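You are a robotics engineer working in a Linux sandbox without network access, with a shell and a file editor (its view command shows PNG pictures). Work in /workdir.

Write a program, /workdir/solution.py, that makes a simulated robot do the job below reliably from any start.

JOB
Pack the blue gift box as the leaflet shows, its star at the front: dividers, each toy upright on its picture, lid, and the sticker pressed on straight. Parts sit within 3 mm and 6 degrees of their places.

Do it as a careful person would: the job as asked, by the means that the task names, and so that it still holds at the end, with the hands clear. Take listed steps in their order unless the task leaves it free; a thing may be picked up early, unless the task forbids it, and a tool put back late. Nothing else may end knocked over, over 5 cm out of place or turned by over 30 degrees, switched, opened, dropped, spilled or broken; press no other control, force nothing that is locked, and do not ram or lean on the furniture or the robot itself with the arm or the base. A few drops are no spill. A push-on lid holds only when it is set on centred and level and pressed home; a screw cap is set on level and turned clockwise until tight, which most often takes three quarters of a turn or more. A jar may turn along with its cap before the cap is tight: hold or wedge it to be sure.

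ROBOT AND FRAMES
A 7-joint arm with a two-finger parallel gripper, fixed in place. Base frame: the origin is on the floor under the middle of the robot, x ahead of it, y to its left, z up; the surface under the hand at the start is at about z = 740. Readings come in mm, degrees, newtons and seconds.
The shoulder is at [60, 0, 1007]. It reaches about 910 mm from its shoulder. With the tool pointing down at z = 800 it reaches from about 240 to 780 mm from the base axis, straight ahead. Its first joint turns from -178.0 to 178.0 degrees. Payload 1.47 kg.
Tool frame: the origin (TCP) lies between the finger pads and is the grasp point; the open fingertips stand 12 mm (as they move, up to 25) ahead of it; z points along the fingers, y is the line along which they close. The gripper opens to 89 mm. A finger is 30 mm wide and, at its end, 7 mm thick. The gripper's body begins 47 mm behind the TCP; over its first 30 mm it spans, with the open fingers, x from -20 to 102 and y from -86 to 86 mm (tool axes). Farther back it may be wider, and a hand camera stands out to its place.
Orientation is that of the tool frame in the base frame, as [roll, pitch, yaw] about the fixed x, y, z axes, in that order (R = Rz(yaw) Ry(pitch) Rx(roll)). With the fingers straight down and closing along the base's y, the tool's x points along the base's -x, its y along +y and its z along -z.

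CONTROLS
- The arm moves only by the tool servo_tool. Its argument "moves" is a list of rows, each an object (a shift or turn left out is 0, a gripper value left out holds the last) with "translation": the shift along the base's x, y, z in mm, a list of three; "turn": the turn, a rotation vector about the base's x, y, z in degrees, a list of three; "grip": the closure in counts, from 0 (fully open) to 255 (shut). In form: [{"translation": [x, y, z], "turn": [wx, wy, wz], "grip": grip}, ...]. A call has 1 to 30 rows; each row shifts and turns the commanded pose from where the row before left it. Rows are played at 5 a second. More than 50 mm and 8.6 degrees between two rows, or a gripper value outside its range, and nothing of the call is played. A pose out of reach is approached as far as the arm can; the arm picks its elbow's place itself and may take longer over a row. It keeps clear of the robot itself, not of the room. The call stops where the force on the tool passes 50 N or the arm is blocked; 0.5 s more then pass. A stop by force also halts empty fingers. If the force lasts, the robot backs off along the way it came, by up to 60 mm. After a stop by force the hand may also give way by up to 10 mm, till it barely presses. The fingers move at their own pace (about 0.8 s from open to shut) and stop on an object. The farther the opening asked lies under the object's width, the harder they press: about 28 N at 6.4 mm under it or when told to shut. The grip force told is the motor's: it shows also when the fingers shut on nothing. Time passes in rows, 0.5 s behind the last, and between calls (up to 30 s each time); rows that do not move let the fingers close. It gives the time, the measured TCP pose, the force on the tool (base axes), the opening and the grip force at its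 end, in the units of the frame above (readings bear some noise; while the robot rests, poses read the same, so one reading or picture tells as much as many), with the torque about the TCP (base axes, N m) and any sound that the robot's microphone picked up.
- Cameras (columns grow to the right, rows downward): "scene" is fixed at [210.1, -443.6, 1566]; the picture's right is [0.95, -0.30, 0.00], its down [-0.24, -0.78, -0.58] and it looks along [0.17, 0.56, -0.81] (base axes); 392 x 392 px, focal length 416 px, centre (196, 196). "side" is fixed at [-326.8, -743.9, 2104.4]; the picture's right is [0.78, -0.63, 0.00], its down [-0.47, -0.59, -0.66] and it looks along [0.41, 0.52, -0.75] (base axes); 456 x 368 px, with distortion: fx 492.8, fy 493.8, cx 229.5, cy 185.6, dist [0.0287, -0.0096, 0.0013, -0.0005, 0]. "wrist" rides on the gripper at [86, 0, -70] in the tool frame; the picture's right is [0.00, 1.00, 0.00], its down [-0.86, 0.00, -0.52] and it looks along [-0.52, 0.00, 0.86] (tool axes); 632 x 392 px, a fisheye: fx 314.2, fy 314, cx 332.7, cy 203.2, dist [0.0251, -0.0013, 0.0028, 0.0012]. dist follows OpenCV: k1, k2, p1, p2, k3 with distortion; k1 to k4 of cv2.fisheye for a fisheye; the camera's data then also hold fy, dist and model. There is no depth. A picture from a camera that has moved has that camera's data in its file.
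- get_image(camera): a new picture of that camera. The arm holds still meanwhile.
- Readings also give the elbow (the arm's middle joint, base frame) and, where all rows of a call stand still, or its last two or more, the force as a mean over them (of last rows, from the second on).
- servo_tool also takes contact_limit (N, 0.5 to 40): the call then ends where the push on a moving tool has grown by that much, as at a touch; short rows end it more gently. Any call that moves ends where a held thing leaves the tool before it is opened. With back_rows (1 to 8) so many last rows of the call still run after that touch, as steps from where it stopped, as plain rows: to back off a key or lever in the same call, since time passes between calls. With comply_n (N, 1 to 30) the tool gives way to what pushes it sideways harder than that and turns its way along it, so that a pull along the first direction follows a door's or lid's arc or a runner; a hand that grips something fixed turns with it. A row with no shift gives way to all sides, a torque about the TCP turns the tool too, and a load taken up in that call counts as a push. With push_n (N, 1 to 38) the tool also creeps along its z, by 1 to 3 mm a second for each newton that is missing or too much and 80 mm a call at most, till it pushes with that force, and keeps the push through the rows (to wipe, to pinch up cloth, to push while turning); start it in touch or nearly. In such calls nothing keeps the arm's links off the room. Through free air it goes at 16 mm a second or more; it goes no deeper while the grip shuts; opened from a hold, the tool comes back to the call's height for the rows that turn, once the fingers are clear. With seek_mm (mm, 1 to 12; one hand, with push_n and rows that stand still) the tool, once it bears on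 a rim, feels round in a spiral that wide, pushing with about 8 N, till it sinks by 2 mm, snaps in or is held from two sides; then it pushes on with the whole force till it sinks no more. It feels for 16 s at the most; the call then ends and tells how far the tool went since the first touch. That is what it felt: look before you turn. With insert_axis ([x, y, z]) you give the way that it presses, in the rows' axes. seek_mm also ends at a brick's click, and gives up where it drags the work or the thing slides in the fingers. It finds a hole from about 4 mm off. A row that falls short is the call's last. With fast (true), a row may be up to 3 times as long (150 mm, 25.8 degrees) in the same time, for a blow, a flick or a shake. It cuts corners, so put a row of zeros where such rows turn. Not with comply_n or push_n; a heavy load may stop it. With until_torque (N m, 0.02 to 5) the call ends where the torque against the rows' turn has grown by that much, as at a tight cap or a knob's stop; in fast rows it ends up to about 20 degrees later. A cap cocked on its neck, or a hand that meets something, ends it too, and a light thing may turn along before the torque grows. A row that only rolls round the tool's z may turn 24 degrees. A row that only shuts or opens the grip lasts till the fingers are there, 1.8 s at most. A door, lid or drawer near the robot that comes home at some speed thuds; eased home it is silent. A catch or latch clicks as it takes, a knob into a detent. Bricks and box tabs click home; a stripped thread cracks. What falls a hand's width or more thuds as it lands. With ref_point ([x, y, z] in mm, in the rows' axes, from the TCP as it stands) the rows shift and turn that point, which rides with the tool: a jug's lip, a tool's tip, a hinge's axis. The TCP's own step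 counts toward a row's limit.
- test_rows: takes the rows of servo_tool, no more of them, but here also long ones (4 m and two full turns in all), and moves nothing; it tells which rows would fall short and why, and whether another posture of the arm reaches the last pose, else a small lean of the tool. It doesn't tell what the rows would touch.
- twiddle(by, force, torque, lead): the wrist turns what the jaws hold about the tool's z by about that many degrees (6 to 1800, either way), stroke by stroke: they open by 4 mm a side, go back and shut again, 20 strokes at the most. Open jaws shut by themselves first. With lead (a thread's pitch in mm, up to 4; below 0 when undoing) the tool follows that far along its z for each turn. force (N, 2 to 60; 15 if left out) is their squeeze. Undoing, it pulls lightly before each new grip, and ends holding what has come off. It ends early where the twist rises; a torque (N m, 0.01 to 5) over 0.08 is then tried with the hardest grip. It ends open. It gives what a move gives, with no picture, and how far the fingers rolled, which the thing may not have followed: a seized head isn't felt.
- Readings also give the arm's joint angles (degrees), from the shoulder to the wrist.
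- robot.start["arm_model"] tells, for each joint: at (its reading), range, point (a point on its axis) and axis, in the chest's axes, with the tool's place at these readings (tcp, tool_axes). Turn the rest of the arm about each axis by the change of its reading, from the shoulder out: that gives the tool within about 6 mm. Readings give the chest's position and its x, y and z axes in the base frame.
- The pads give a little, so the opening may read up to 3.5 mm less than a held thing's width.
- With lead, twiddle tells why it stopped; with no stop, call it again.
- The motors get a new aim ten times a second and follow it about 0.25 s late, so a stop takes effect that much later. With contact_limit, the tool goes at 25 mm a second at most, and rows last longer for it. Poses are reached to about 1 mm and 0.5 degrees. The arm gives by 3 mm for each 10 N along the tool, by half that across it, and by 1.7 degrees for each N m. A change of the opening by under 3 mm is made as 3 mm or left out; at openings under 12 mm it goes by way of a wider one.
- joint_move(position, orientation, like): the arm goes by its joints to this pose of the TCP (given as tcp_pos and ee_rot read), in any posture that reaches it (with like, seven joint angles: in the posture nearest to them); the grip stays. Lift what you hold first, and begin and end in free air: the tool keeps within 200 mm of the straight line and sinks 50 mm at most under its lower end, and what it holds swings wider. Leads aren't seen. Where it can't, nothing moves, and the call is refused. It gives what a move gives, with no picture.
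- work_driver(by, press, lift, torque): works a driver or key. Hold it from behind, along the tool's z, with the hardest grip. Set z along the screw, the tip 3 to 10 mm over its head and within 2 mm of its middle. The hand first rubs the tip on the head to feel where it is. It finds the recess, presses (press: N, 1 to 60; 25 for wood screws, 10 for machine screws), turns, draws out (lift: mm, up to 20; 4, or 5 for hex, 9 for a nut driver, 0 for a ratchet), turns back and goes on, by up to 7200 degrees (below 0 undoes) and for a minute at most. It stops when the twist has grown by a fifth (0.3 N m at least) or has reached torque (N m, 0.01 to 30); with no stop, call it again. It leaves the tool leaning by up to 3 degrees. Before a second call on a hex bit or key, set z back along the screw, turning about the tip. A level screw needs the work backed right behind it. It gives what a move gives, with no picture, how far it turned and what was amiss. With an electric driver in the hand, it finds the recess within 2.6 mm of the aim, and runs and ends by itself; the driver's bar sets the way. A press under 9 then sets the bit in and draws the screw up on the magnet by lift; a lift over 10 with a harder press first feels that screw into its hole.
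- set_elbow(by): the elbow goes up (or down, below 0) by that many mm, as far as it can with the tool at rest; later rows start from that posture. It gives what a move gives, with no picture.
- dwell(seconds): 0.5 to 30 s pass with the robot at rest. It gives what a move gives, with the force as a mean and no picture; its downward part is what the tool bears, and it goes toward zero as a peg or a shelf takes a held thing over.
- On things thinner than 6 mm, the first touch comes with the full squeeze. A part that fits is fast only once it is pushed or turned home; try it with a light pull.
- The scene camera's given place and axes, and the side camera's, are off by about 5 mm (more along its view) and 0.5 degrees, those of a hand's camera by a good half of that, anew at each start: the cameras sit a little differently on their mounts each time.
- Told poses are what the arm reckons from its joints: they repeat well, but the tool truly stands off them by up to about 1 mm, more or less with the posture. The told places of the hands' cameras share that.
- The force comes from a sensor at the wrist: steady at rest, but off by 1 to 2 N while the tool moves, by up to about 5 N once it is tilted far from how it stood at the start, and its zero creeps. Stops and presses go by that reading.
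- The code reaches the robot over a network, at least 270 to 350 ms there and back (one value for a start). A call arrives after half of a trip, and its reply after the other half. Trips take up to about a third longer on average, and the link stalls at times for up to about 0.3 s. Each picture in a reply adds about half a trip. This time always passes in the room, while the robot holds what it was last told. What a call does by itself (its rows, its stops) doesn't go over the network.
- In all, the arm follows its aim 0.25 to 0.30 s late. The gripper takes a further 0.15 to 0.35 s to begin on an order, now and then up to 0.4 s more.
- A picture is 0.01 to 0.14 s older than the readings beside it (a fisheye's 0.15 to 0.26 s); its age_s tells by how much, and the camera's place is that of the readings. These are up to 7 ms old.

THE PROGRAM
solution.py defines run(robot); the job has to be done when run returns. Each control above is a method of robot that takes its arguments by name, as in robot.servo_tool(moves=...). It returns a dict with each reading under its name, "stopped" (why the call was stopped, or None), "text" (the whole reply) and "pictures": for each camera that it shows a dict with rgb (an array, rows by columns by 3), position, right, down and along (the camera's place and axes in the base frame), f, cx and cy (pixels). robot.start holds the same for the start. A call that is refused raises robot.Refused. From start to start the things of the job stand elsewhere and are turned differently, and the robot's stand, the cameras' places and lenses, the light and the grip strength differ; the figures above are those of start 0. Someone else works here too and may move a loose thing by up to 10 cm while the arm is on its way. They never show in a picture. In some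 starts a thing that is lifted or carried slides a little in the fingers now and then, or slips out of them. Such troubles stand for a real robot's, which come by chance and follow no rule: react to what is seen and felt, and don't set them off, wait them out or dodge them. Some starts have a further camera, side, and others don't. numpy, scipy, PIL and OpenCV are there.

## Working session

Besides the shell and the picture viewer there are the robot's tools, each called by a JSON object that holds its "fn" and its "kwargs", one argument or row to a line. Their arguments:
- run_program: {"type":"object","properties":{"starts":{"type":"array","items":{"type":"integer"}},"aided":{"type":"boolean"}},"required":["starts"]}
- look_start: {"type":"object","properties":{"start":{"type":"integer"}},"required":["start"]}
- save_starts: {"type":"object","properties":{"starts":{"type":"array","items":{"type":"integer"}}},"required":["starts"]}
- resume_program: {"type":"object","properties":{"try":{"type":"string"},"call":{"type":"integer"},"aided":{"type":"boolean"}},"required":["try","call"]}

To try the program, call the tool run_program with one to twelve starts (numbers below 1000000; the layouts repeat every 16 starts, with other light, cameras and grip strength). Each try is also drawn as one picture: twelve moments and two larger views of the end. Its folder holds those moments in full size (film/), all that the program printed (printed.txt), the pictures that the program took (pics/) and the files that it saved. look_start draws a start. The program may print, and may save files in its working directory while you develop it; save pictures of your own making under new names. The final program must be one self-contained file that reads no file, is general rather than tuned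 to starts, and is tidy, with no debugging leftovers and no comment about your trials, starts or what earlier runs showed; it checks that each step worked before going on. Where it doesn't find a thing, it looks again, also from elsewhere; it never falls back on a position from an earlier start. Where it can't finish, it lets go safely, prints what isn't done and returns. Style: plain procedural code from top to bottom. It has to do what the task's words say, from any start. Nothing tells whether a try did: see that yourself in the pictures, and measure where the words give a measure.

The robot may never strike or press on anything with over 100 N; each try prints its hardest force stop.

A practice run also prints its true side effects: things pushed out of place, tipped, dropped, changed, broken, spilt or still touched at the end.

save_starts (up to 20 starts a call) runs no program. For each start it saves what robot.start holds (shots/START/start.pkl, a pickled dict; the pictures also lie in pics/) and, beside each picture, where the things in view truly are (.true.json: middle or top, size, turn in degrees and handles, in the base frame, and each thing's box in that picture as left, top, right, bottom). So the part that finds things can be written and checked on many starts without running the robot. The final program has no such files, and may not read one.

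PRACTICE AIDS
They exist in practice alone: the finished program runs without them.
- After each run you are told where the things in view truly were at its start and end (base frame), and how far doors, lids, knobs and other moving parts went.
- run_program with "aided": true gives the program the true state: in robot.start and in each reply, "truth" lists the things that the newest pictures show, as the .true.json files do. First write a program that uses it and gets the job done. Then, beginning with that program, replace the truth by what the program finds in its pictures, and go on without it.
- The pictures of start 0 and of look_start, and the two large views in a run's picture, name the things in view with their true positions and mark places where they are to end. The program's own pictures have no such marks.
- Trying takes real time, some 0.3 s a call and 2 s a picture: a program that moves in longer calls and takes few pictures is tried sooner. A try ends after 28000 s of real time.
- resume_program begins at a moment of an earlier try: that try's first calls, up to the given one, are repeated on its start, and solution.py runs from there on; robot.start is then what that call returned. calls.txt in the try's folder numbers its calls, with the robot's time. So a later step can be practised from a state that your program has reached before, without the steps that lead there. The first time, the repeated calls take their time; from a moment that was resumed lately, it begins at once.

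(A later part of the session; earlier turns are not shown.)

View /workdir/v/all_scene.png

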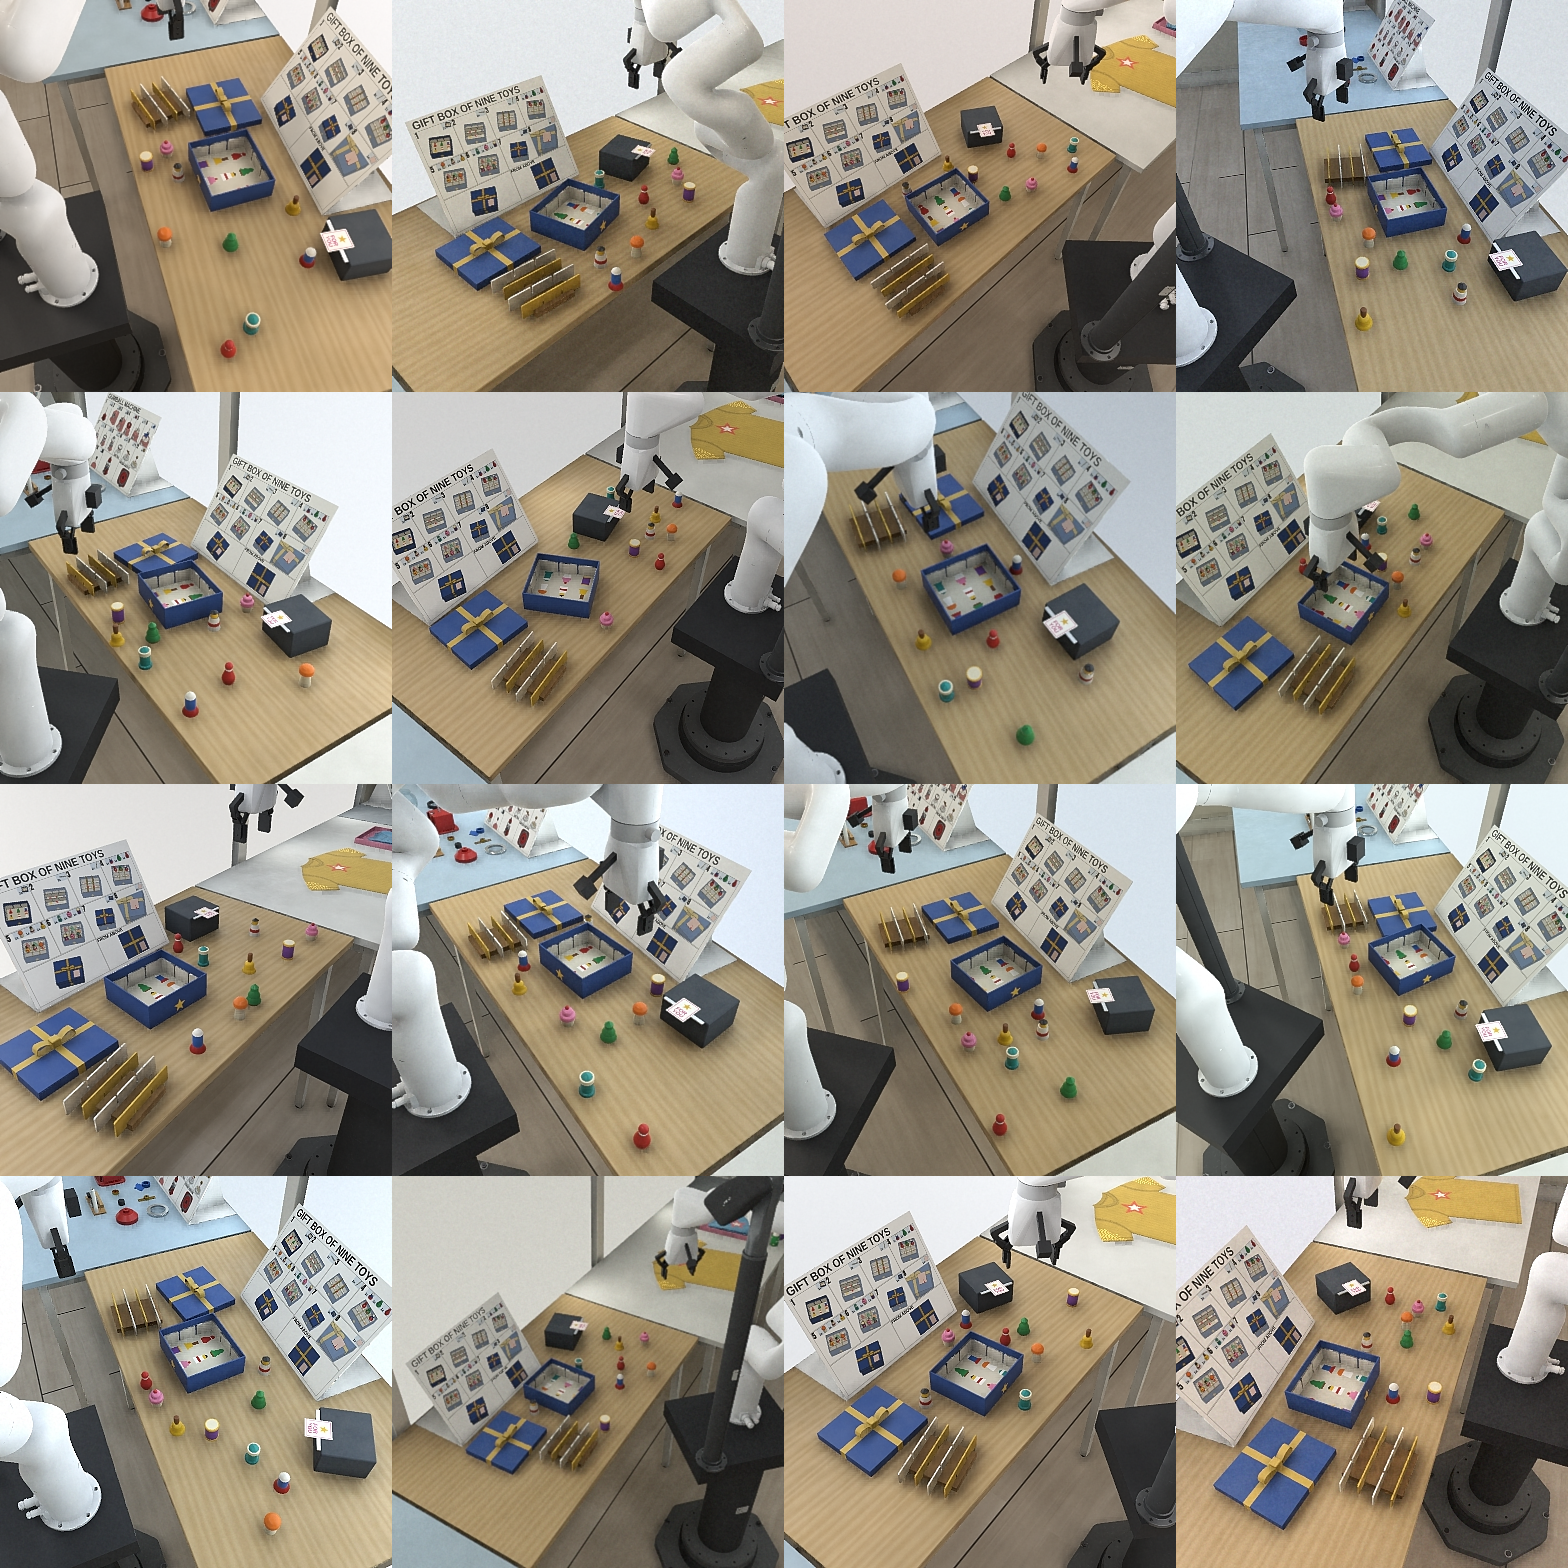

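View /workdir/v/all_wrist.png

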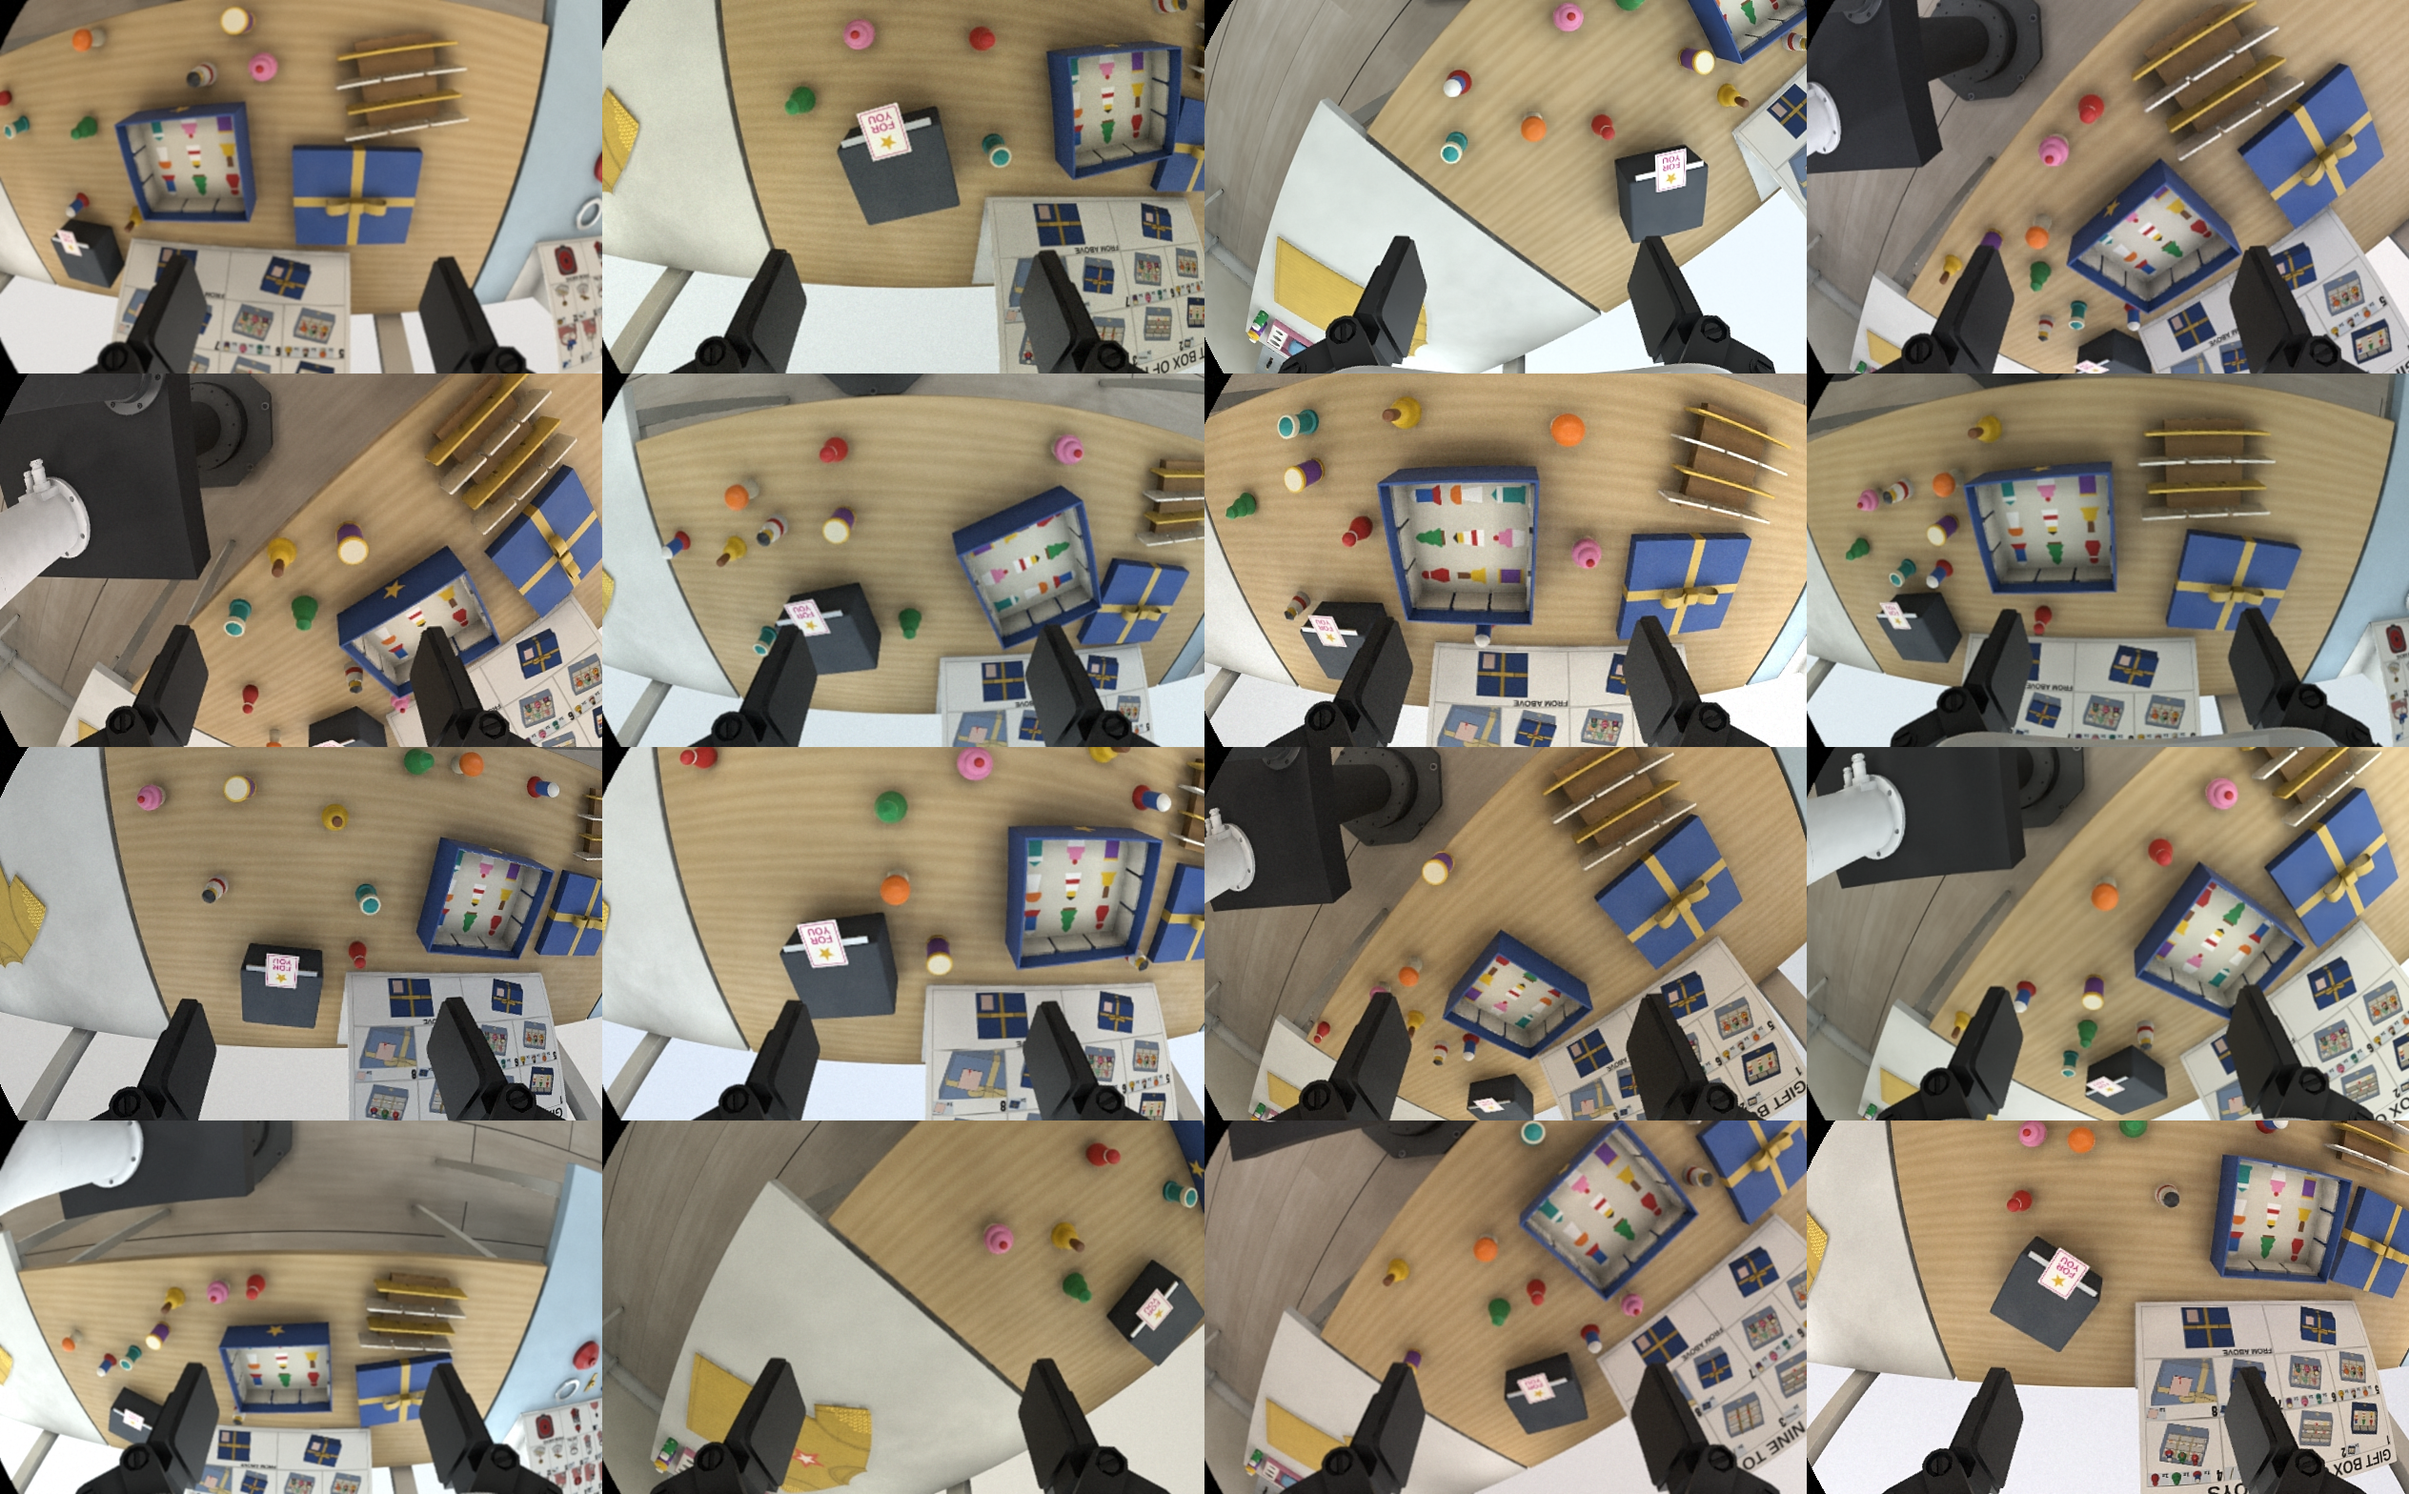

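View /workdir/v/s0_scene.png

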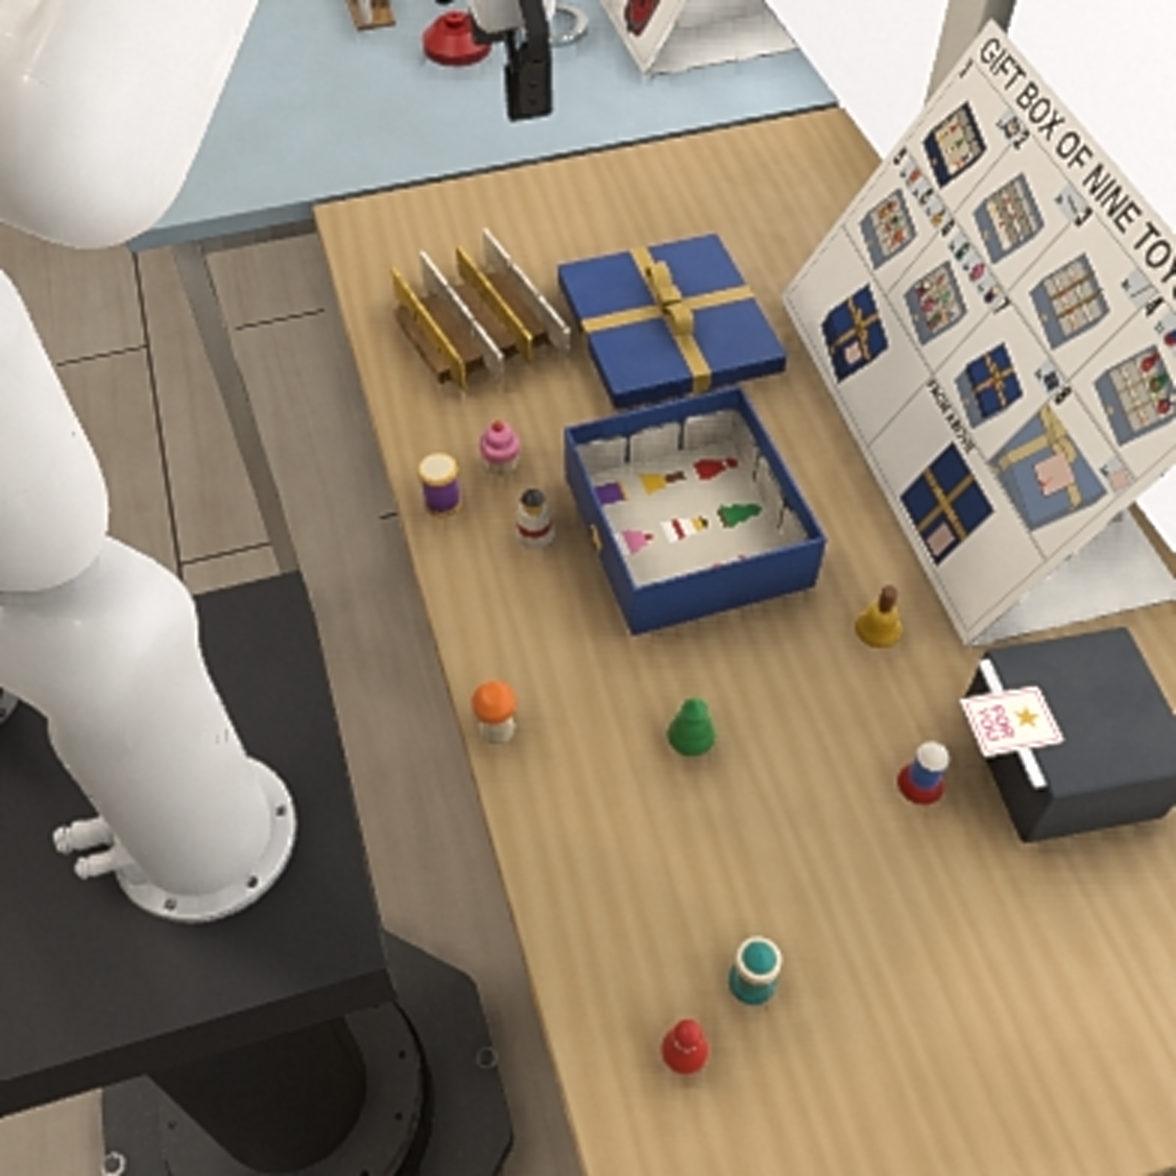

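View /workdir/v/s0_wrist.png

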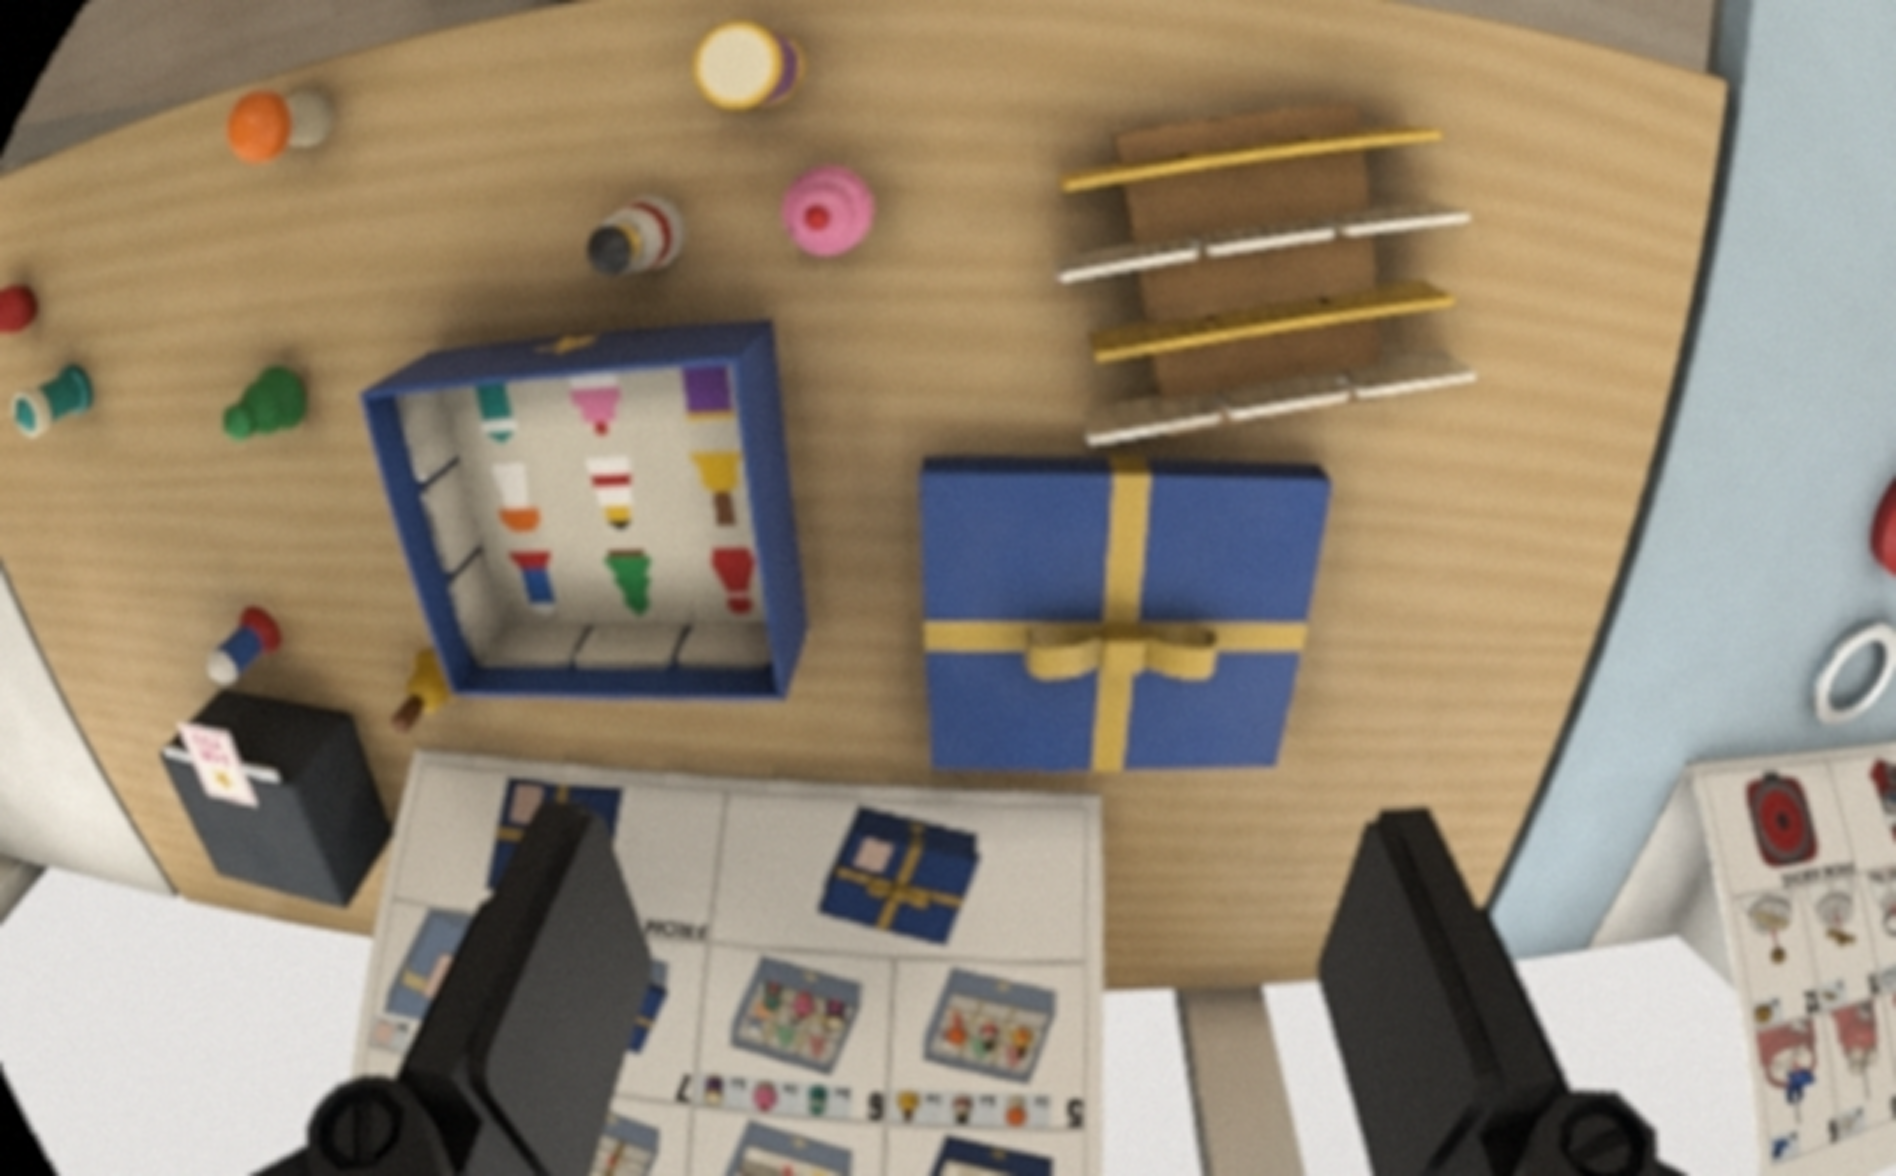

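```bash
cd /workdir; cat > truth_tab.py <<'E'
import json,glob
for i in range(16):
    T={}
    for f in glob.glob(f'shots/{i}/pics/*.true.json'):
        for t in json.load(open(f))['things']:
            T[(t['name'],tuple(t['centre']))]=t
    print('--',i)
    print('  '.join(f"{k[0].replace('wooden ','')}:{[int(a) for a in t['centre']]}/{int(t['yaw'])}" for k,t in sorted(T.items())))
    print('   sizes', {k[0]:t['size'] for k,t in T.items() if 'wooden' not in k[0]}, {a for t in T.values() for a in t})
E
python3 truth_tab.py
```

```text
-- 0
gift sticker:[610, -116, 816]/-96  long divider:[356, 451, 763]/-77  long divider:[423, 466, 763]/-77  ribboned lid:[547, 405, 762]/-90  short divider:[323, 444, 763]/-77  short divider:[390, 459, 763]/-77  toy gift box:[479, 163, 771]/-89  bell:[590, 23, 766]/13  cupcake:[349, 280, 766]/-160  drum:[290, 252, 763]/-27  lighthouse:[356, 197, 766]/69  rocket:[562, -111, 766]/-168  skittle:[333, -241, 766]/-172  toadstool:[279, 25, 766]/-101  tower:[391, -210, 766]/-69  tree:[415, -26, 766]/-120
   sizes {'toy gift box': [176.0, 158.0, 62.0], 'long divider': [169.0, 3.0, 36.0], 'short divider': [151.0, 3.0, 36.0], 'ribboned lid': [184.0, 166.0, 45.0], 'gift sticker': [44.0, 56.0, 0.0]} {'box', 'foot_top_z', 'yaw', 'centre', 'name', 'tilt', 'size'}
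-- 1
gift sticker:[478, -115, 816]/-75  long divider:[303, 417, 763]/-95  long divider:[370, 411, 763]/-95  ribboned lid:[496, 420, 762]/-89  short divider:[269, 420, 763]/-95  short divider:[337, 414, 763]/-95  toy gift box:[442, 187, 771]/-75  bell:[296, 58, 766]/-89  cupcake:[375, -146, 766]/30  drum:[302, -101, 763]/-166  lighthouse:[284, 258, 766]/53  rocket:[211, 285, 766]/-143  skittle:[379, -6, 766]/26  toadstool:[248, 174, 766]/85  tower:[519, 23, 766]/-21  tree:[453, -229, 766]/25
   sizes {'toy gift box': [176.0, 158.0, 62.0], 'long divider': [169.0, 3.0, 36.0], 'short divider': [151.0, 3.0, 36.0], 'ribboned lid': [184.0, 166.0, 45.0], 'gift sticker': [44.0, 56.0, 0.0]} {'box', 'foot_top_z', 'yaw', 'centre', 'name', 'tilt', 'size'}
-- 2
gift sticker:[517, 441, 816]/-75  long divider:[14, 604, 763]/-48  long divider:[65, 650, 763]/-48  ribboned lid:[153, 749, 762]/-48  short divider:[-11, 582, 763]/-48  short divider:[39, 627, 763]/-48  toy gift box:[251, 545, 771]/-51  bell:[421, 558, 766]/-173  cupcake:[340, 301, 766]/135  drum:[376, 477, 763]/-106  lighthouse:[311, 671, 766]/-41  rocket:[424, 163, 766]/-35  skittle:[481, 356, 766]/91  toadstool:[479, 261, 766]/160  tower:[510, 153, 766]/159  tree:[306, 380, 766]/-129
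   sizes {'toy gift box': [176.0, 158.0, 62.0], 'long divider': [169.0, 3.0, 36.0], 'short divider': [151.0, 3.0, 36.0], 'ribboned lid': [184.0, 166.0, 45.0], 'gift sticker': [44.0, 56.0, 0.0]} {'box', 'foot_top_z', 'yaw', 'centre', 'name', 'tilt', 'size'}
-- 3
gift sticker:[562, 447, 816]/-44  long divider:[35, 600, 763]/-54  long divider:[90, 640, 763]/-54  ribboned lid:[136, 779, 762]/-45  short divider:[8, 580, 763]/-54  short divider:[63, 620, 763]/-54  toy gift box:[274, 552, 771]/-44  bell:[353, 205, 766]/-49  cupcake:[136, 429, 766]/-145  drum:[288, 307, 763]/162  lighthouse:[502, 358, 766]/-20  rocket:[452, 528, 766]/-142  skittle:[88, 474, 766]/-151  toadstool:[255, 393, 766]/73  tower:[451, 428, 766]/-115  tree:[351, 375, 766]/-34
   sizes {'toy gift box': [176.0, 158.0, 62.0], 'long divider': [169.0, 3.0, 36.0], 'short divider': [151.0, 3.0, 36.0], 'ribboned lid': [184.0, 166.0, 45.0], 'gift sticker': [44.0, 56.0, 0.0]} {'box', 'foot_top_z', 'yaw', 'centre', 'name', 'tilt', 'size'}
-- 4
gift sticker:[482, 404, 816]/-51  long divider:[-33, 567, 763]/-40  long divider:[11, 619, 763]/-40  ribboned lid:[106, 723, 762]/-127  short divider:[-55, 541, 763]/-40  short divider:[-11, 593, 763]/-40  toy gift box:[227, 522, 771]/-51  bell:[121, 334, 766]/-147  cupcake:[402, 525, 766]/-117  drum:[97, 414, 763]/8  lighthouse:[333, 437, 766]/-168  rocket:[337, 158, 766]/-87  skittle:[398, 259, 766]/41  toadstool:[560, 287, 766]/-120  tower:[209, 270, 766]/5  tree:[201, 360, 766]/143
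   sizes {'toy gift box': [176.0, 158.0, 62.0], 'long divider': [169.0, 3.0, 36.0], 'short divider': [151.0, 3.0, 36.0], 'ribboned lid': [184.0, 166.0, 45.0], 'gift sticker': [44.0, 56.0, 0.0]} {'box', 'foot_top_z', 'yaw', 'centre', 'name', 'tilt', 'size'}
-- 5
gift sticker:[509, 1, 816]/-77  long divider:[336, 545, 763]/-82  long divider:[404, 555, 763]/-82  ribboned lid:[550, 531, 762]/85  short divider:[303, 541, 763]/-82  short divider:[370, 550, 763]/-82  toy gift box:[467, 298, 771]/27  bell:[440, -128, 766]/49  cupcake:[302, 319, 766]/172  drum:[401, 49, 763]/157  lighthouse:[408, -48, 766]/-63  rocket:[424, -237, 766]/57  skittle:[311, 49, 766]/-20  toadstool:[353, -79, 766]/5  tower:[611, -121, 766]/-111  tree:[563, 131, 766]/25
   sizes {'toy gift box': [176.0, 158.0, 62.0], 'long divider': [169.0, 3.0, 36.0], 'short divider': [151.0, 3.0, 36.0], 'ribboned lid': [184.0, 166.0, 45.0], 'gift sticker': [44.0, 56.0, 0.0]} {'box', 'foot_top_z', 'yaw', 'centre', 'name', 'tilt', 'size'}
-- 6
gift sticker:[621, 28, 816]/-88  long divider:[394, 547, 763]/-96  long divider:[461, 540, 763]/-96  ribboned lid:[592, 531, 762]/-87  short divider:[360, 551, 763]/-96  short divider:[428, 543, 763]/-96  toy gift box:[519, 231, 771]/179  bell:[365, 170, 766]/-152  cupcake:[529, 372, 766]/85  drum:[418, 33, 763]/119  lighthouse:[625, -72, 766]/-131  rocket:[654, 242, 766]/-61  skittle:[498, 93, 766]/59  toadstool:[387, 339, 766]/131  tower:[355, 37, 766]/40  tree:[448, -113, 766]/117
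   sizes {'toy gift box': [176.0, 158.0, 62.0], 'long divider': [169.0, 3.0, 36.0], 'short divider': [151.0, 3.0, 36.0], 'ribboned lid': [184.0, 166.0, 45.0], 'gift sticker': [44.0, 56.0, 0.0]} {'box', 'foot_top_z', 'yaw', 'centre', 'name', 'tilt', 'size'}
-- 7
gift sticker:[565, -20, 816]/-85  long divider:[349, 466, 763]/-86  long divider:[417, 471, 763]/-86  ribboned lid:[545, 536, 762]/-97  short divider:[315, 463, 763]/-86  short divider:[383, 469, 763]/-86  toy gift box:[441, 265, 771]/-88  bell:[306, 191, 766]/-13  cupcake:[376, -34, 766]/170  drum:[436, 102, 763]/-82  lighthouse:[372, 31, 766]/98  rocket:[516, 64, 766]/150  skittle:[601, 231, 766]/126  toadstool:[366, 131, 766]/-144  tower:[512, -15, 766]/-24  tree:[465, -116, 766]/-129
   sizes {'toy gift box': [176.0, 158.0, 62.0], 'long divider': [169.0, 3.0, 36.0], 'short divider': [151.0, 3.0, 36.0], 'ribboned lid': [184.0, 166.0, 45.0], 'gift sticker': [44.0, 56.0, 0.0]} {'box', 'foot_top_z', 'yaw', 'centre', 'name', 'tilt', 'size'}
-- 8
gift sticker:[593, -28, 816]/-97  long divider:[330, 536, 763]/-82  long divider:[397, 546, 763]/-82  ribboned lid:[530, 542, 762]/-92  short divider:[296, 531, 763]/-82  short divider:[363, 541, 763]/-82  toy gift box:[502, 278, 771]/-96  bell:[395, 46, 766]/126  cupcake:[348, -203, 766]/-98  drum:[351, -74, 763]/168  lighthouse:[490, -126, 766]/26  rocket:[316, 354, 766]/-98  skittle:[600, 86, 766]/-174  toadstool:[308, 216, 766]/-3  tower:[506, 94, 766]/84  tree:[313, 152, 766]/140
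   sizes {'toy gift box': [176.0, 158.0, 62.0], 'long divider': [169.0, 3.0, 36.0], 'short divider': [151.0, 3.0, 36.0], 'ribboned lid': [184.0, 166.0, 45.0], 'gift sticker': [44.0, 56.0, 0.0]} {'box', 'foot_top_z', 'yaw', 'centre', 'name', 'tilt', 'size'}
-- 9
gift sticker:[538, -145, 816]/-82  long divider:[333, 382, 763]/-91  long divider:[401, 380, 763]/-91  ribboned lid:[520, 432, 762]/92  short divider:[299, 382, 763]/-91  short divider:[367, 381, 763]/-91  toy gift box:[493, 156, 771]/-84  bell:[313, 169, 766]/150  cupcake:[356, 13, 766]/94  drum:[585, -16, 763]/92  lighthouse:[592, 294, 766]/68  rocket:[362, 242, 766]/109  skittle:[318, -296, 766]/100  toadstool:[491, -67, 766]/15  tower:[296, -158, 766]/-62  tree:[405, -73, 766]/-84
   sizes {'toy gift box': [176.0, 158.0, 62.0], 'long divider': [169.0, 3.0, 36.0], 'short divider': [151.0, 3.0, 36.0], 'ribboned lid': [184.0, 166.0, 45.0], 'gift sticker': [44.0, 56.0, 0.0]} {'box', 'foot_top_z', 'yaw', 'centre', 'name', 'tilt', 'size'}
-- 10
gift sticker:[596, 446, 816]/-66  long divider:[2, 618, 763]/-55  long divider:[58, 657, 763]/-55  ribboned lid:[150, 739, 762]/-45  short divider:[-25, 598, 763]/-55  short divider:[30, 637, 763]/-55  toy gift box:[327, 506, 771]/53  bell:[403, 314, 766]/-69  cupcake:[330, 266, 766]/-22  drum:[108, 407, 763]/-103  lighthouse:[483, 352, 766]/127  rocket:[460, 415, 766]/-117  skittle:[455, 76, 766]/45  toadstool:[274, 340, 766]/-173  tower:[436, 247, 766]/-173  tree:[571, 207, 766]/-154
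   sizes {'toy gift box': [176.0, 158.0, 62.0], 'long divider': [169.0, 3.0, 36.0], 'short divider': [151.0, 3.0, 36.0], 'ribboned lid': [184.0, 166.0, 45.0], 'gift sticker': [44.0, 56.0, 0.0]} {'box', 'foot_top_z', 'yaw', 'centre', 'name', 'tilt', 'size'}
-- 11
gift sticker:[536, 325, 816]/-50  long divider:[-12, 574, 763]/-46  long divider:[37, 620, 763]/-46  ribboned lid:[155, 671, 762]/-45  short divider:[-37, 550, 763]/-46  short divider:[12, 597, 763]/-46  toy gift box:[270, 491, 771]/59  bell:[446, 49, 766]/159  cupcake:[69, 471, 766]/167  drum:[350, 315, 763]/-21  lighthouse:[453, 396, 766]/23  rocket:[366, 199, 766]/-135  skittle:[142, 405, 766]/48  toadstool:[191, 339, 766]/101  tower:[540, 253, 766]/-28  tree:[449, 295, 766]/-93
   sizes {'toy gift box': [176.0, 158.0, 62.0], 'long divider': [169.0, 3.0, 36.0], 'short divider': [151.0, 3.0, 36.0], 'ribboned lid': [184.0, 166.0, 45.0], 'gift sticker': [44.0, 56.0, 0.0]} {'box', 'foot_top_z', 'yaw', 'centre', 'name', 'tilt', 'size'}
-- 12
gift sticker:[582, -81, 816]/-122  long divider:[330, 476, 763]/-95  long divider:[398, 471, 763]/-95  ribboned lid:[535, 493, 762]/99  short divider:[296, 479, 763]/-95  short divider:[364, 474, 763]/-95  toy gift box:[455, 254, 771]/-87  bell:[322, 75, 766]/166  cupcake:[302, 163, 766]/-158  drum:[389, 31, 763]/142  lighthouse:[589, 155, 766]/119  rocket:[475, -137, 766]/-123  skittle:[296, 222, 766]/-65  toadstool:[411, -205, 766]/-98  tower:[447, -56, 766]/99  tree:[527, 67, 766]/-86
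   sizes {'toy gift box': [176.0, 158.0, 62.0], 'long divider': [169.0, 3.0, 36.0], 'short divider': [151.0, 3.0, 36.0], 'ribboned lid': [184.0, 166.0, 45.0], 'gift sticker': [44.0, 56.0, 0.0]} {'box', 'foot_top_z', 'yaw', 'centre', 'name', 'tilt', 'size'}
-- 13
gift sticker:[540, 411, 816]/-30  long divider:[33, 543, 763]/-43  long divider:[79, 593, 763]/-43  ribboned lid:[112, 735, 762]/-43  short divider:[10, 518, 763]/-43  short divider:[56, 568, 763]/-43  toy gift box:[286, 537, 771]/44  bell:[470, 278, 766]/-95  cupcake:[473, 182, 766]/99  drum:[95, 436, 763]/-35  lighthouse:[222, 635, 766]/43  rocket:[269, 336, 766]/-1  skittle:[358, 306, 766]/-52  toadstool:[299, 216, 766]/-40  tower:[383, 450, 766]/-86  tree:[538, 307, 766]/-19
   sizes {'toy gift box': [176.0, 158.0, 62.0], 'long divider': [169.0, 3.0, 36.0], 'short divider': [151.0, 3.0, 36.0], 'ribboned lid': [184.0, 166.0, 45.0], 'gift sticker': [44.0, 56.0, 0.0]} {'box', 'foot_top_z', 'yaw', 'centre', 'name', 'tilt', 'size'}
-- 14
gift sticker:[567, 399, 816]/-68  long divider:[55, 587, 763]/-32  long divider:[92, 645, 763]/-32  ribboned lid:[171, 744, 762]/-45  short divider:[37, 558, 763]/-32  short divider:[74, 616, 763]/-32  toy gift box:[298, 489, 771]/-41  bell:[391, 183, 766]/-98  cupcake:[440, 547, 766]/68  drum:[561, 178, 763]/-159  lighthouse:[237, 621, 766]/168  rocket:[509, 492, 766]/171  skittle:[422, 397, 766]/-39  toadstool:[351, 327, 766]/36  tower:[201, 388, 766]/18  tree:[459, 341, 766]/148
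   sizes {'toy gift box': [176.0, 158.0, 62.0], 'long divider': [169.0, 3.0, 36.0], 'short divider': [151.0, 3.0, 36.0], 'ribboned lid': [184.0, 166.0, 45.0], 'gift sticker': [44.0, 56.0, 0.0]} {'box', 'foot_top_z', 'yaw', 'centre', 'name', 'tilt', 'size'}
-- 15
gift sticker:[537, -58, 816]/-126  long divider:[286, 392, 763]/-93  long divider:[353, 389, 763]/-93  ribboned lid:[496, 473, 762]/-99  short divider:[252, 394, 763]/-93  short divider:[320, 391, 763]/-93  toy gift box:[470, 237, 771]/-91  bell:[263, -64, 766]/-13  cupcake:[361, -96, 766]/-162  drum:[245, 182, 763]/122  lighthouse:[449, 76, 766]/-87  rocket:[334, 213, 766]/86  skittle:[451, -122, 766]/89  toadstool:[376, -33, 766]/-22  tower:[306, -147, 766]/-11  tree:[355, 30, 766]/177
   sizes {'toy gift box': [176.0, 158.0, 62.0], 'long divider': [169.0, 3.0, 36.0], 'short divider': [151.0, 3.0, 36.0], 'ribboned lid': [184.0, 166.0, 45.0], 'gift sticker': [44.0, 56.0, 0.0]} {'box', 'foot_top_z', 'yaw', 'centre', 'name', 'tilt', 'size'}
```

{"fn": "look_start", "kwargs": {
  "start": 5
}}

```text
time_s: 0.0
tcp_pos: [349.6, 146.4, 1028.1]
ee_rot: [179.9, 0.0, 180.0]
contact_force: [0.0, 0.0, 0.0]
wrist_torque: [0.0, 0.0, 0.0]
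width: 88.9
grasp_force: 0.0
joint angles: [66.2, -36.3, -30.4, 134.3, -17.7, 78.5, -135.5]
elbow: [28.9, -136.1, 1270.0]
chest position: [0.0, 0.1, 1007.1]
chest axes: [[1.0, 0.0004, 0.0], [-0.0004, 1.0, 0.0], [0.0, 0.0, 1.0]]
pictures: runs/002_start5/pics/000_scene.png, runs/002_start5/pics/000_wrist.png, runs/002_start5/pics/000_side.png
```

```bash
cd /workdir; cat > common_x.py <<'E'
import numpy as np, pickle, cv2
from scipy.spatial.transform import Rotation as Rot

def Rz(a):
    return Rot.from_euler('z', a, degrees=True).as_matrix()
DOWN = np.diag([-1.0, 1.0, -1.0])
def ori(yaw, pitch=0.0):
    return Rz(yaw) @ Rot.from_euler('y', -pitch, degrees=True).as_matrix() @ DOWN
S = {}
def note(r):
    S['r'] = r
    S['p'] = np.array(r['tcp_pos'], float)
    S['R'] = Rot.from_euler('xyz', r['ee_rot'], degrees=True).as_matrix()
    return r
def go(robot, p, R=None, grip=None, step=45.0, **kw):
    p = np.array(p, float)
    R = S['R'] if R is None else R
    d = p - S['p']
    w = Rot.from_matrix(R @ S['R'].T).as_rotvec(degrees=True)
    n = int(max(1, np.ceil(np.linalg.norm(d) / step), np.ceil(np.linalg.norm(w) / 8.0)))
    row = {'translation': (d / n).tolist(), 'turn': (w / n).tolist()}
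    if grip is not None: row['grip'] = grip
    while n > 0:
        k = min(n, 30)
        r = note(robot.servo_tool(moves=[row] * k, **kw))
        n -= k
        if r['stopped']: print('stopped', r['stopped']); break
    return r
def shot(robot, name, cam='wrist'):
    r = robot.get_image(camera=cam)
    pickle.dump(r, open(name + '.pkl', 'wb'))
    return r
def campose(robot, target, dist, yaw, elev):
    # camera looks at target, from direction yaw, 'elev' degrees off vertical
    R = ori(yaw, elev - 31.1)
    along = R @ np.array([-0.517, 0, 0.856])
    c = np.array(target) - along * dist
    return c - R @ np.array([86, 0, -70.0]), R
def tr(r, name):
    return [t for t in r['truth'] if t['name'] == name]
E
cat > ex1.py <<'E'
def run(robot):
    r = note(robot.start)
    print(r.keys())
    print(r['truth'][:2])
    r = go(robot, [400, 200, 1050], ori(0))
    print(r['text'], r.keys(), r['pictures'].keys())
    # leaflet
    for k, (t, d) in enumerate([([760, 230, 900], 330), ([780, 350, 960], 210), ([780, 230, 960], 210), ([780, 110, 960], 210), ([720, 110, 850], 210), ([720, 230, 850], 210), ([720, 350, 850], 210)]):
        p, R = campose(robot, t, d, 0, 60)
        r = go(robot, p, R)
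        print(p, r['tcp_pos'], r['ee_rot'], r['time_s'])
        shot(robot, f'leaf{k}')
    go(robot, [450, 200, 1000], ori(0))
    for k, (t, d, yaw, el) in enumerate([([479, 163, 770], 230, 0, 0), ([479, 163, 770], 200, 0, 31),([479, 163, 770], 200, 90, 31), ([373, 455, 770], 200, 13, 45), ([373, 455, 770], 200, 13, 0), ([373, 455, 770], 200, 90, 40), ([547, 405, 770], 200, 0, 31), ([547, 405, 770], 200, 90, 40), ([610, -116, 816], 170, 0, 10), ([610, -116, 816], 170, 0, 45), ([610, -116, 816], 170, -80, 50)]):
        p, R = campose(robot, t, d, yaw, el)
        go(robot, [S['p'][0], S['p'][1], 960])
        go(robot, [p[0], p[1], 960], R)
        r = go(robot, p, R)
        print(p, r['tcp_pos'], r['ee_rot'], r['time_s'], r['joint angles'])
        shot(robot, f'obj{k}')
E
cat common_x.py ex1.py > solution.py
```

```text
(no output)
```

{"fn": "run_program", "kwargs": {
  "starts": [0],
  "aided": true
}}

```text
start 0: the program ran to its end; ended at 87 s after 60 calls; force stops 0; side effects: none; picture: runs/003_start0/film.png
truly, at the start (base frame, mm): toy gift box middle [479.0, 163.0, 771.0], turned -89.0 degrees; long divider middle [356.0, 451.0, 763.0], turned -77.0 degrees; short divider middle [323.0, 444.0, 763.0], turned -77.0 degrees; long divider middle [423.0, 466.0, 763.0], turned -77.0 degrees; short divider middle [390.0, 459.0, 763.0], turned -77.0 degrees; wooden skittle middle [333.0, -241.0, 766.0], turned -172.0 degrees; wooden tree middle [415.0, -26.0, 766.0], turned -120.0 degrees; wooden rocket middle [562.0, -111.0, 766.0], turned -168.0 degrees; wooden bell middle [590.0, 23.0, 766.0], turned 13.0 degrees; wooden lighthouse middle [356.0, 197.0, 766.0], turned 69.0 degrees; wooden toadstool middle [279.0,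 25.0, 766.0], turned -101.0 degrees; wooden drum middle [290.0, 252.0, 763.0], turned -27.0 degrees; wooden cupcake middle [349.0, 280.0, 766.0], turned -160.0 degrees; wooden tower middle [391.0, -210.0, 766.0], turned -69.0 degrees; ribboned lid middle [547.0, 405.0, 762.0], turned -90.0 degrees; gift sticker middle [610.0, -116.0, 816.0], turned -96.0 degrees
truly, at the end (base frame, mm): toy gift box middle [479.0, 163.0, 771.0], turned -89.0 degrees; long divider middle [356.0, 451.0, 763.0], turned -77.0 degrees; short divider middle [323.0, 444.0, 763.0], turned -77.0 degrees; long divider middle [423.0, 466.0, 763.0], turned -77.0 degrees; short divider middle [390.0, 459.0, 763.0], turned -77.0 degrees; wooden skittle middle [333.0, -241.0, 766.0], turned -172.0 degrees; wooden tree middle [415.0, -26.0, 766.0], turned -120.0 degrees; wooden rocket middle [562.0, -111.0, 766.0], turned -168.0 degrees; wooden bell middle [590.0, 23.0, 766.0], turned 13.0 degrees; wooden lighthouse middle [356.0, 197.0, 766.0], turned 69.0 degrees; wooden toadstool middle [279.0, 25.0, 766.0], turned -101.0 degrees; wooden drum middle [290.0, 252.0, 763.0], turned -27.0 degrees; wooden cupcake middle [349.0, 280.0, 766.0], turned -160.0 degrees; wooden tower middle [391.0, -210.0, 766.0], turned -69.0 degrees; ribboned lid middle [547.0, 405.0, 762.0], turned -90.0 degrees; gift sticker middle [610.0, -116.0, 816.0], turned -96.0 degrees
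s: [[1.0, -0.0001, 0.0], [0.0001, 1.0, 0.0], [0.0, 0.0, 1.0]] dict_keys(['stopped', 'text', 'time_s', 'tcp_pos', 'ee_rot', 'contact_force', 'wrist_torque', 'width', 'grasp_force', 'joint angles', 'elbow', "joints allow a turn about the tool's z of", 'chest position', 'chest axes', 'truth', 'pictures']) dict_keys([])
[ 583.23910558  230.         1045.12818025] [584.0, 230.8, 1045.0] [179.9, 28.5, 179.7] 3.7
[ 707.19569124  350.         1045.18330309] [706.9, 350.6, 1044.9] [-179.9, 29.0, 179.8] 6.0
[ 707.19569124  230.         1045.18330309] [706.6, 229.5, 1045.6] [179.9, 29.2, -179.6] 8.1
[ 707.19569124  110.         1045.18330309] [707.2, 110.9, 1044.6] [179.9, 28.9, -179.9] 10.2
[647.19569124 110.         935.18330309] [647.9, 109.2, 936.2] [179.9, 29.1, 180.0] 12.3
[647.19569124 230.         935.18330309] [647.4, 229.6, 934.6] [-179.5, 28.8, 179.8] 15.2
[647.19569124 350.         935.18330309] [646.4, 350.3, 935.5] [-180.0, 28.8, -179.7] 17.5
[516.35799901 163.         895.64227955] [517.0, 162.8, 895.8] [-179.9, -31.1, 179.9] 25.5 [22.1, 32.3, -8.7, 84.2, 11.5, 94.4, -168.7]
[461.77665373 163.         871.23021458] [462.5, 163.0, 871.9] [-180.0, -0.5, -179.9] 30.4 [27.6, 1.1, -5.7, 132.4, 0.4, 46.9, -158.4]
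[479.         145.77665373 871.23021458] [475.1, 149.0, 956.9] [-179.9, -0.1, -109.4] 36.9 [145.8, -107.2, -46.4, 115.8, -88.3, 136.3, -175.3]
[332.85444824 445.73166908 864.05654   ] [332.9, 446.5, 864.3] [-180.0, 13.8, -167.0] 44.2 [173.4, -81.9, -79.7, 116.6, -91.9, 97.3, -83.3]
[409.41622919 463.40734896 865.64190888] [359.7, 451.8, 959.4] [179.8, -1.9, -167.0] 49.3 [175.3, -53.3, -90.6, 95.2, -51.6, 86.7, -104.0]
[373.         422.15280724 867.28957769] [372.8, 421.8, 866.7] [-179.7, 9.0, -90.1] 55.5 [161.5, -76.2, -84.2, 114.4, -76.5, 80.5, -173.2]
[529.77665373 405.         871.23021458] [530.3, 404.7, 870.8] [-179.9, -0.2, 179.8] 62.5 [174.6, -67.7, -98.3, 80.5, -66.4, 86.2, -107.3]
[547.         372.15280724 867.28957769] [543.3, 379.3, 950.2] [178.7, 7.2, -110.6] 68.5 [170.9, -88.3, -64.2, 82.9, -90.8, 108.5, -175.4]
[ 635.42367677 -116.          887.13704492] [635.2, -115.0, 887.3] [180.0, -20.8, 180.0] 75.0 [140.5, -83.6, -74.6, 53.6, -87.6, 126.2, -162.8]
[ 590.02332408 -116.          888.85447769] [591.1, -115.7, 888.0] [-179.8, 13.6, -179.9] 80.0 [101.5, -97.6, -69.9, 114.9, -96.6, 100.2, -147.0]
[605.44167547 -90.14845697 886.83616238] [605.1, -90.2, 887.3] [-179.9, 18.9, 100.2] 86.4 [117.8, -84.8, -75.5, 104.7, -98.0, 112.5, -61.2]
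```

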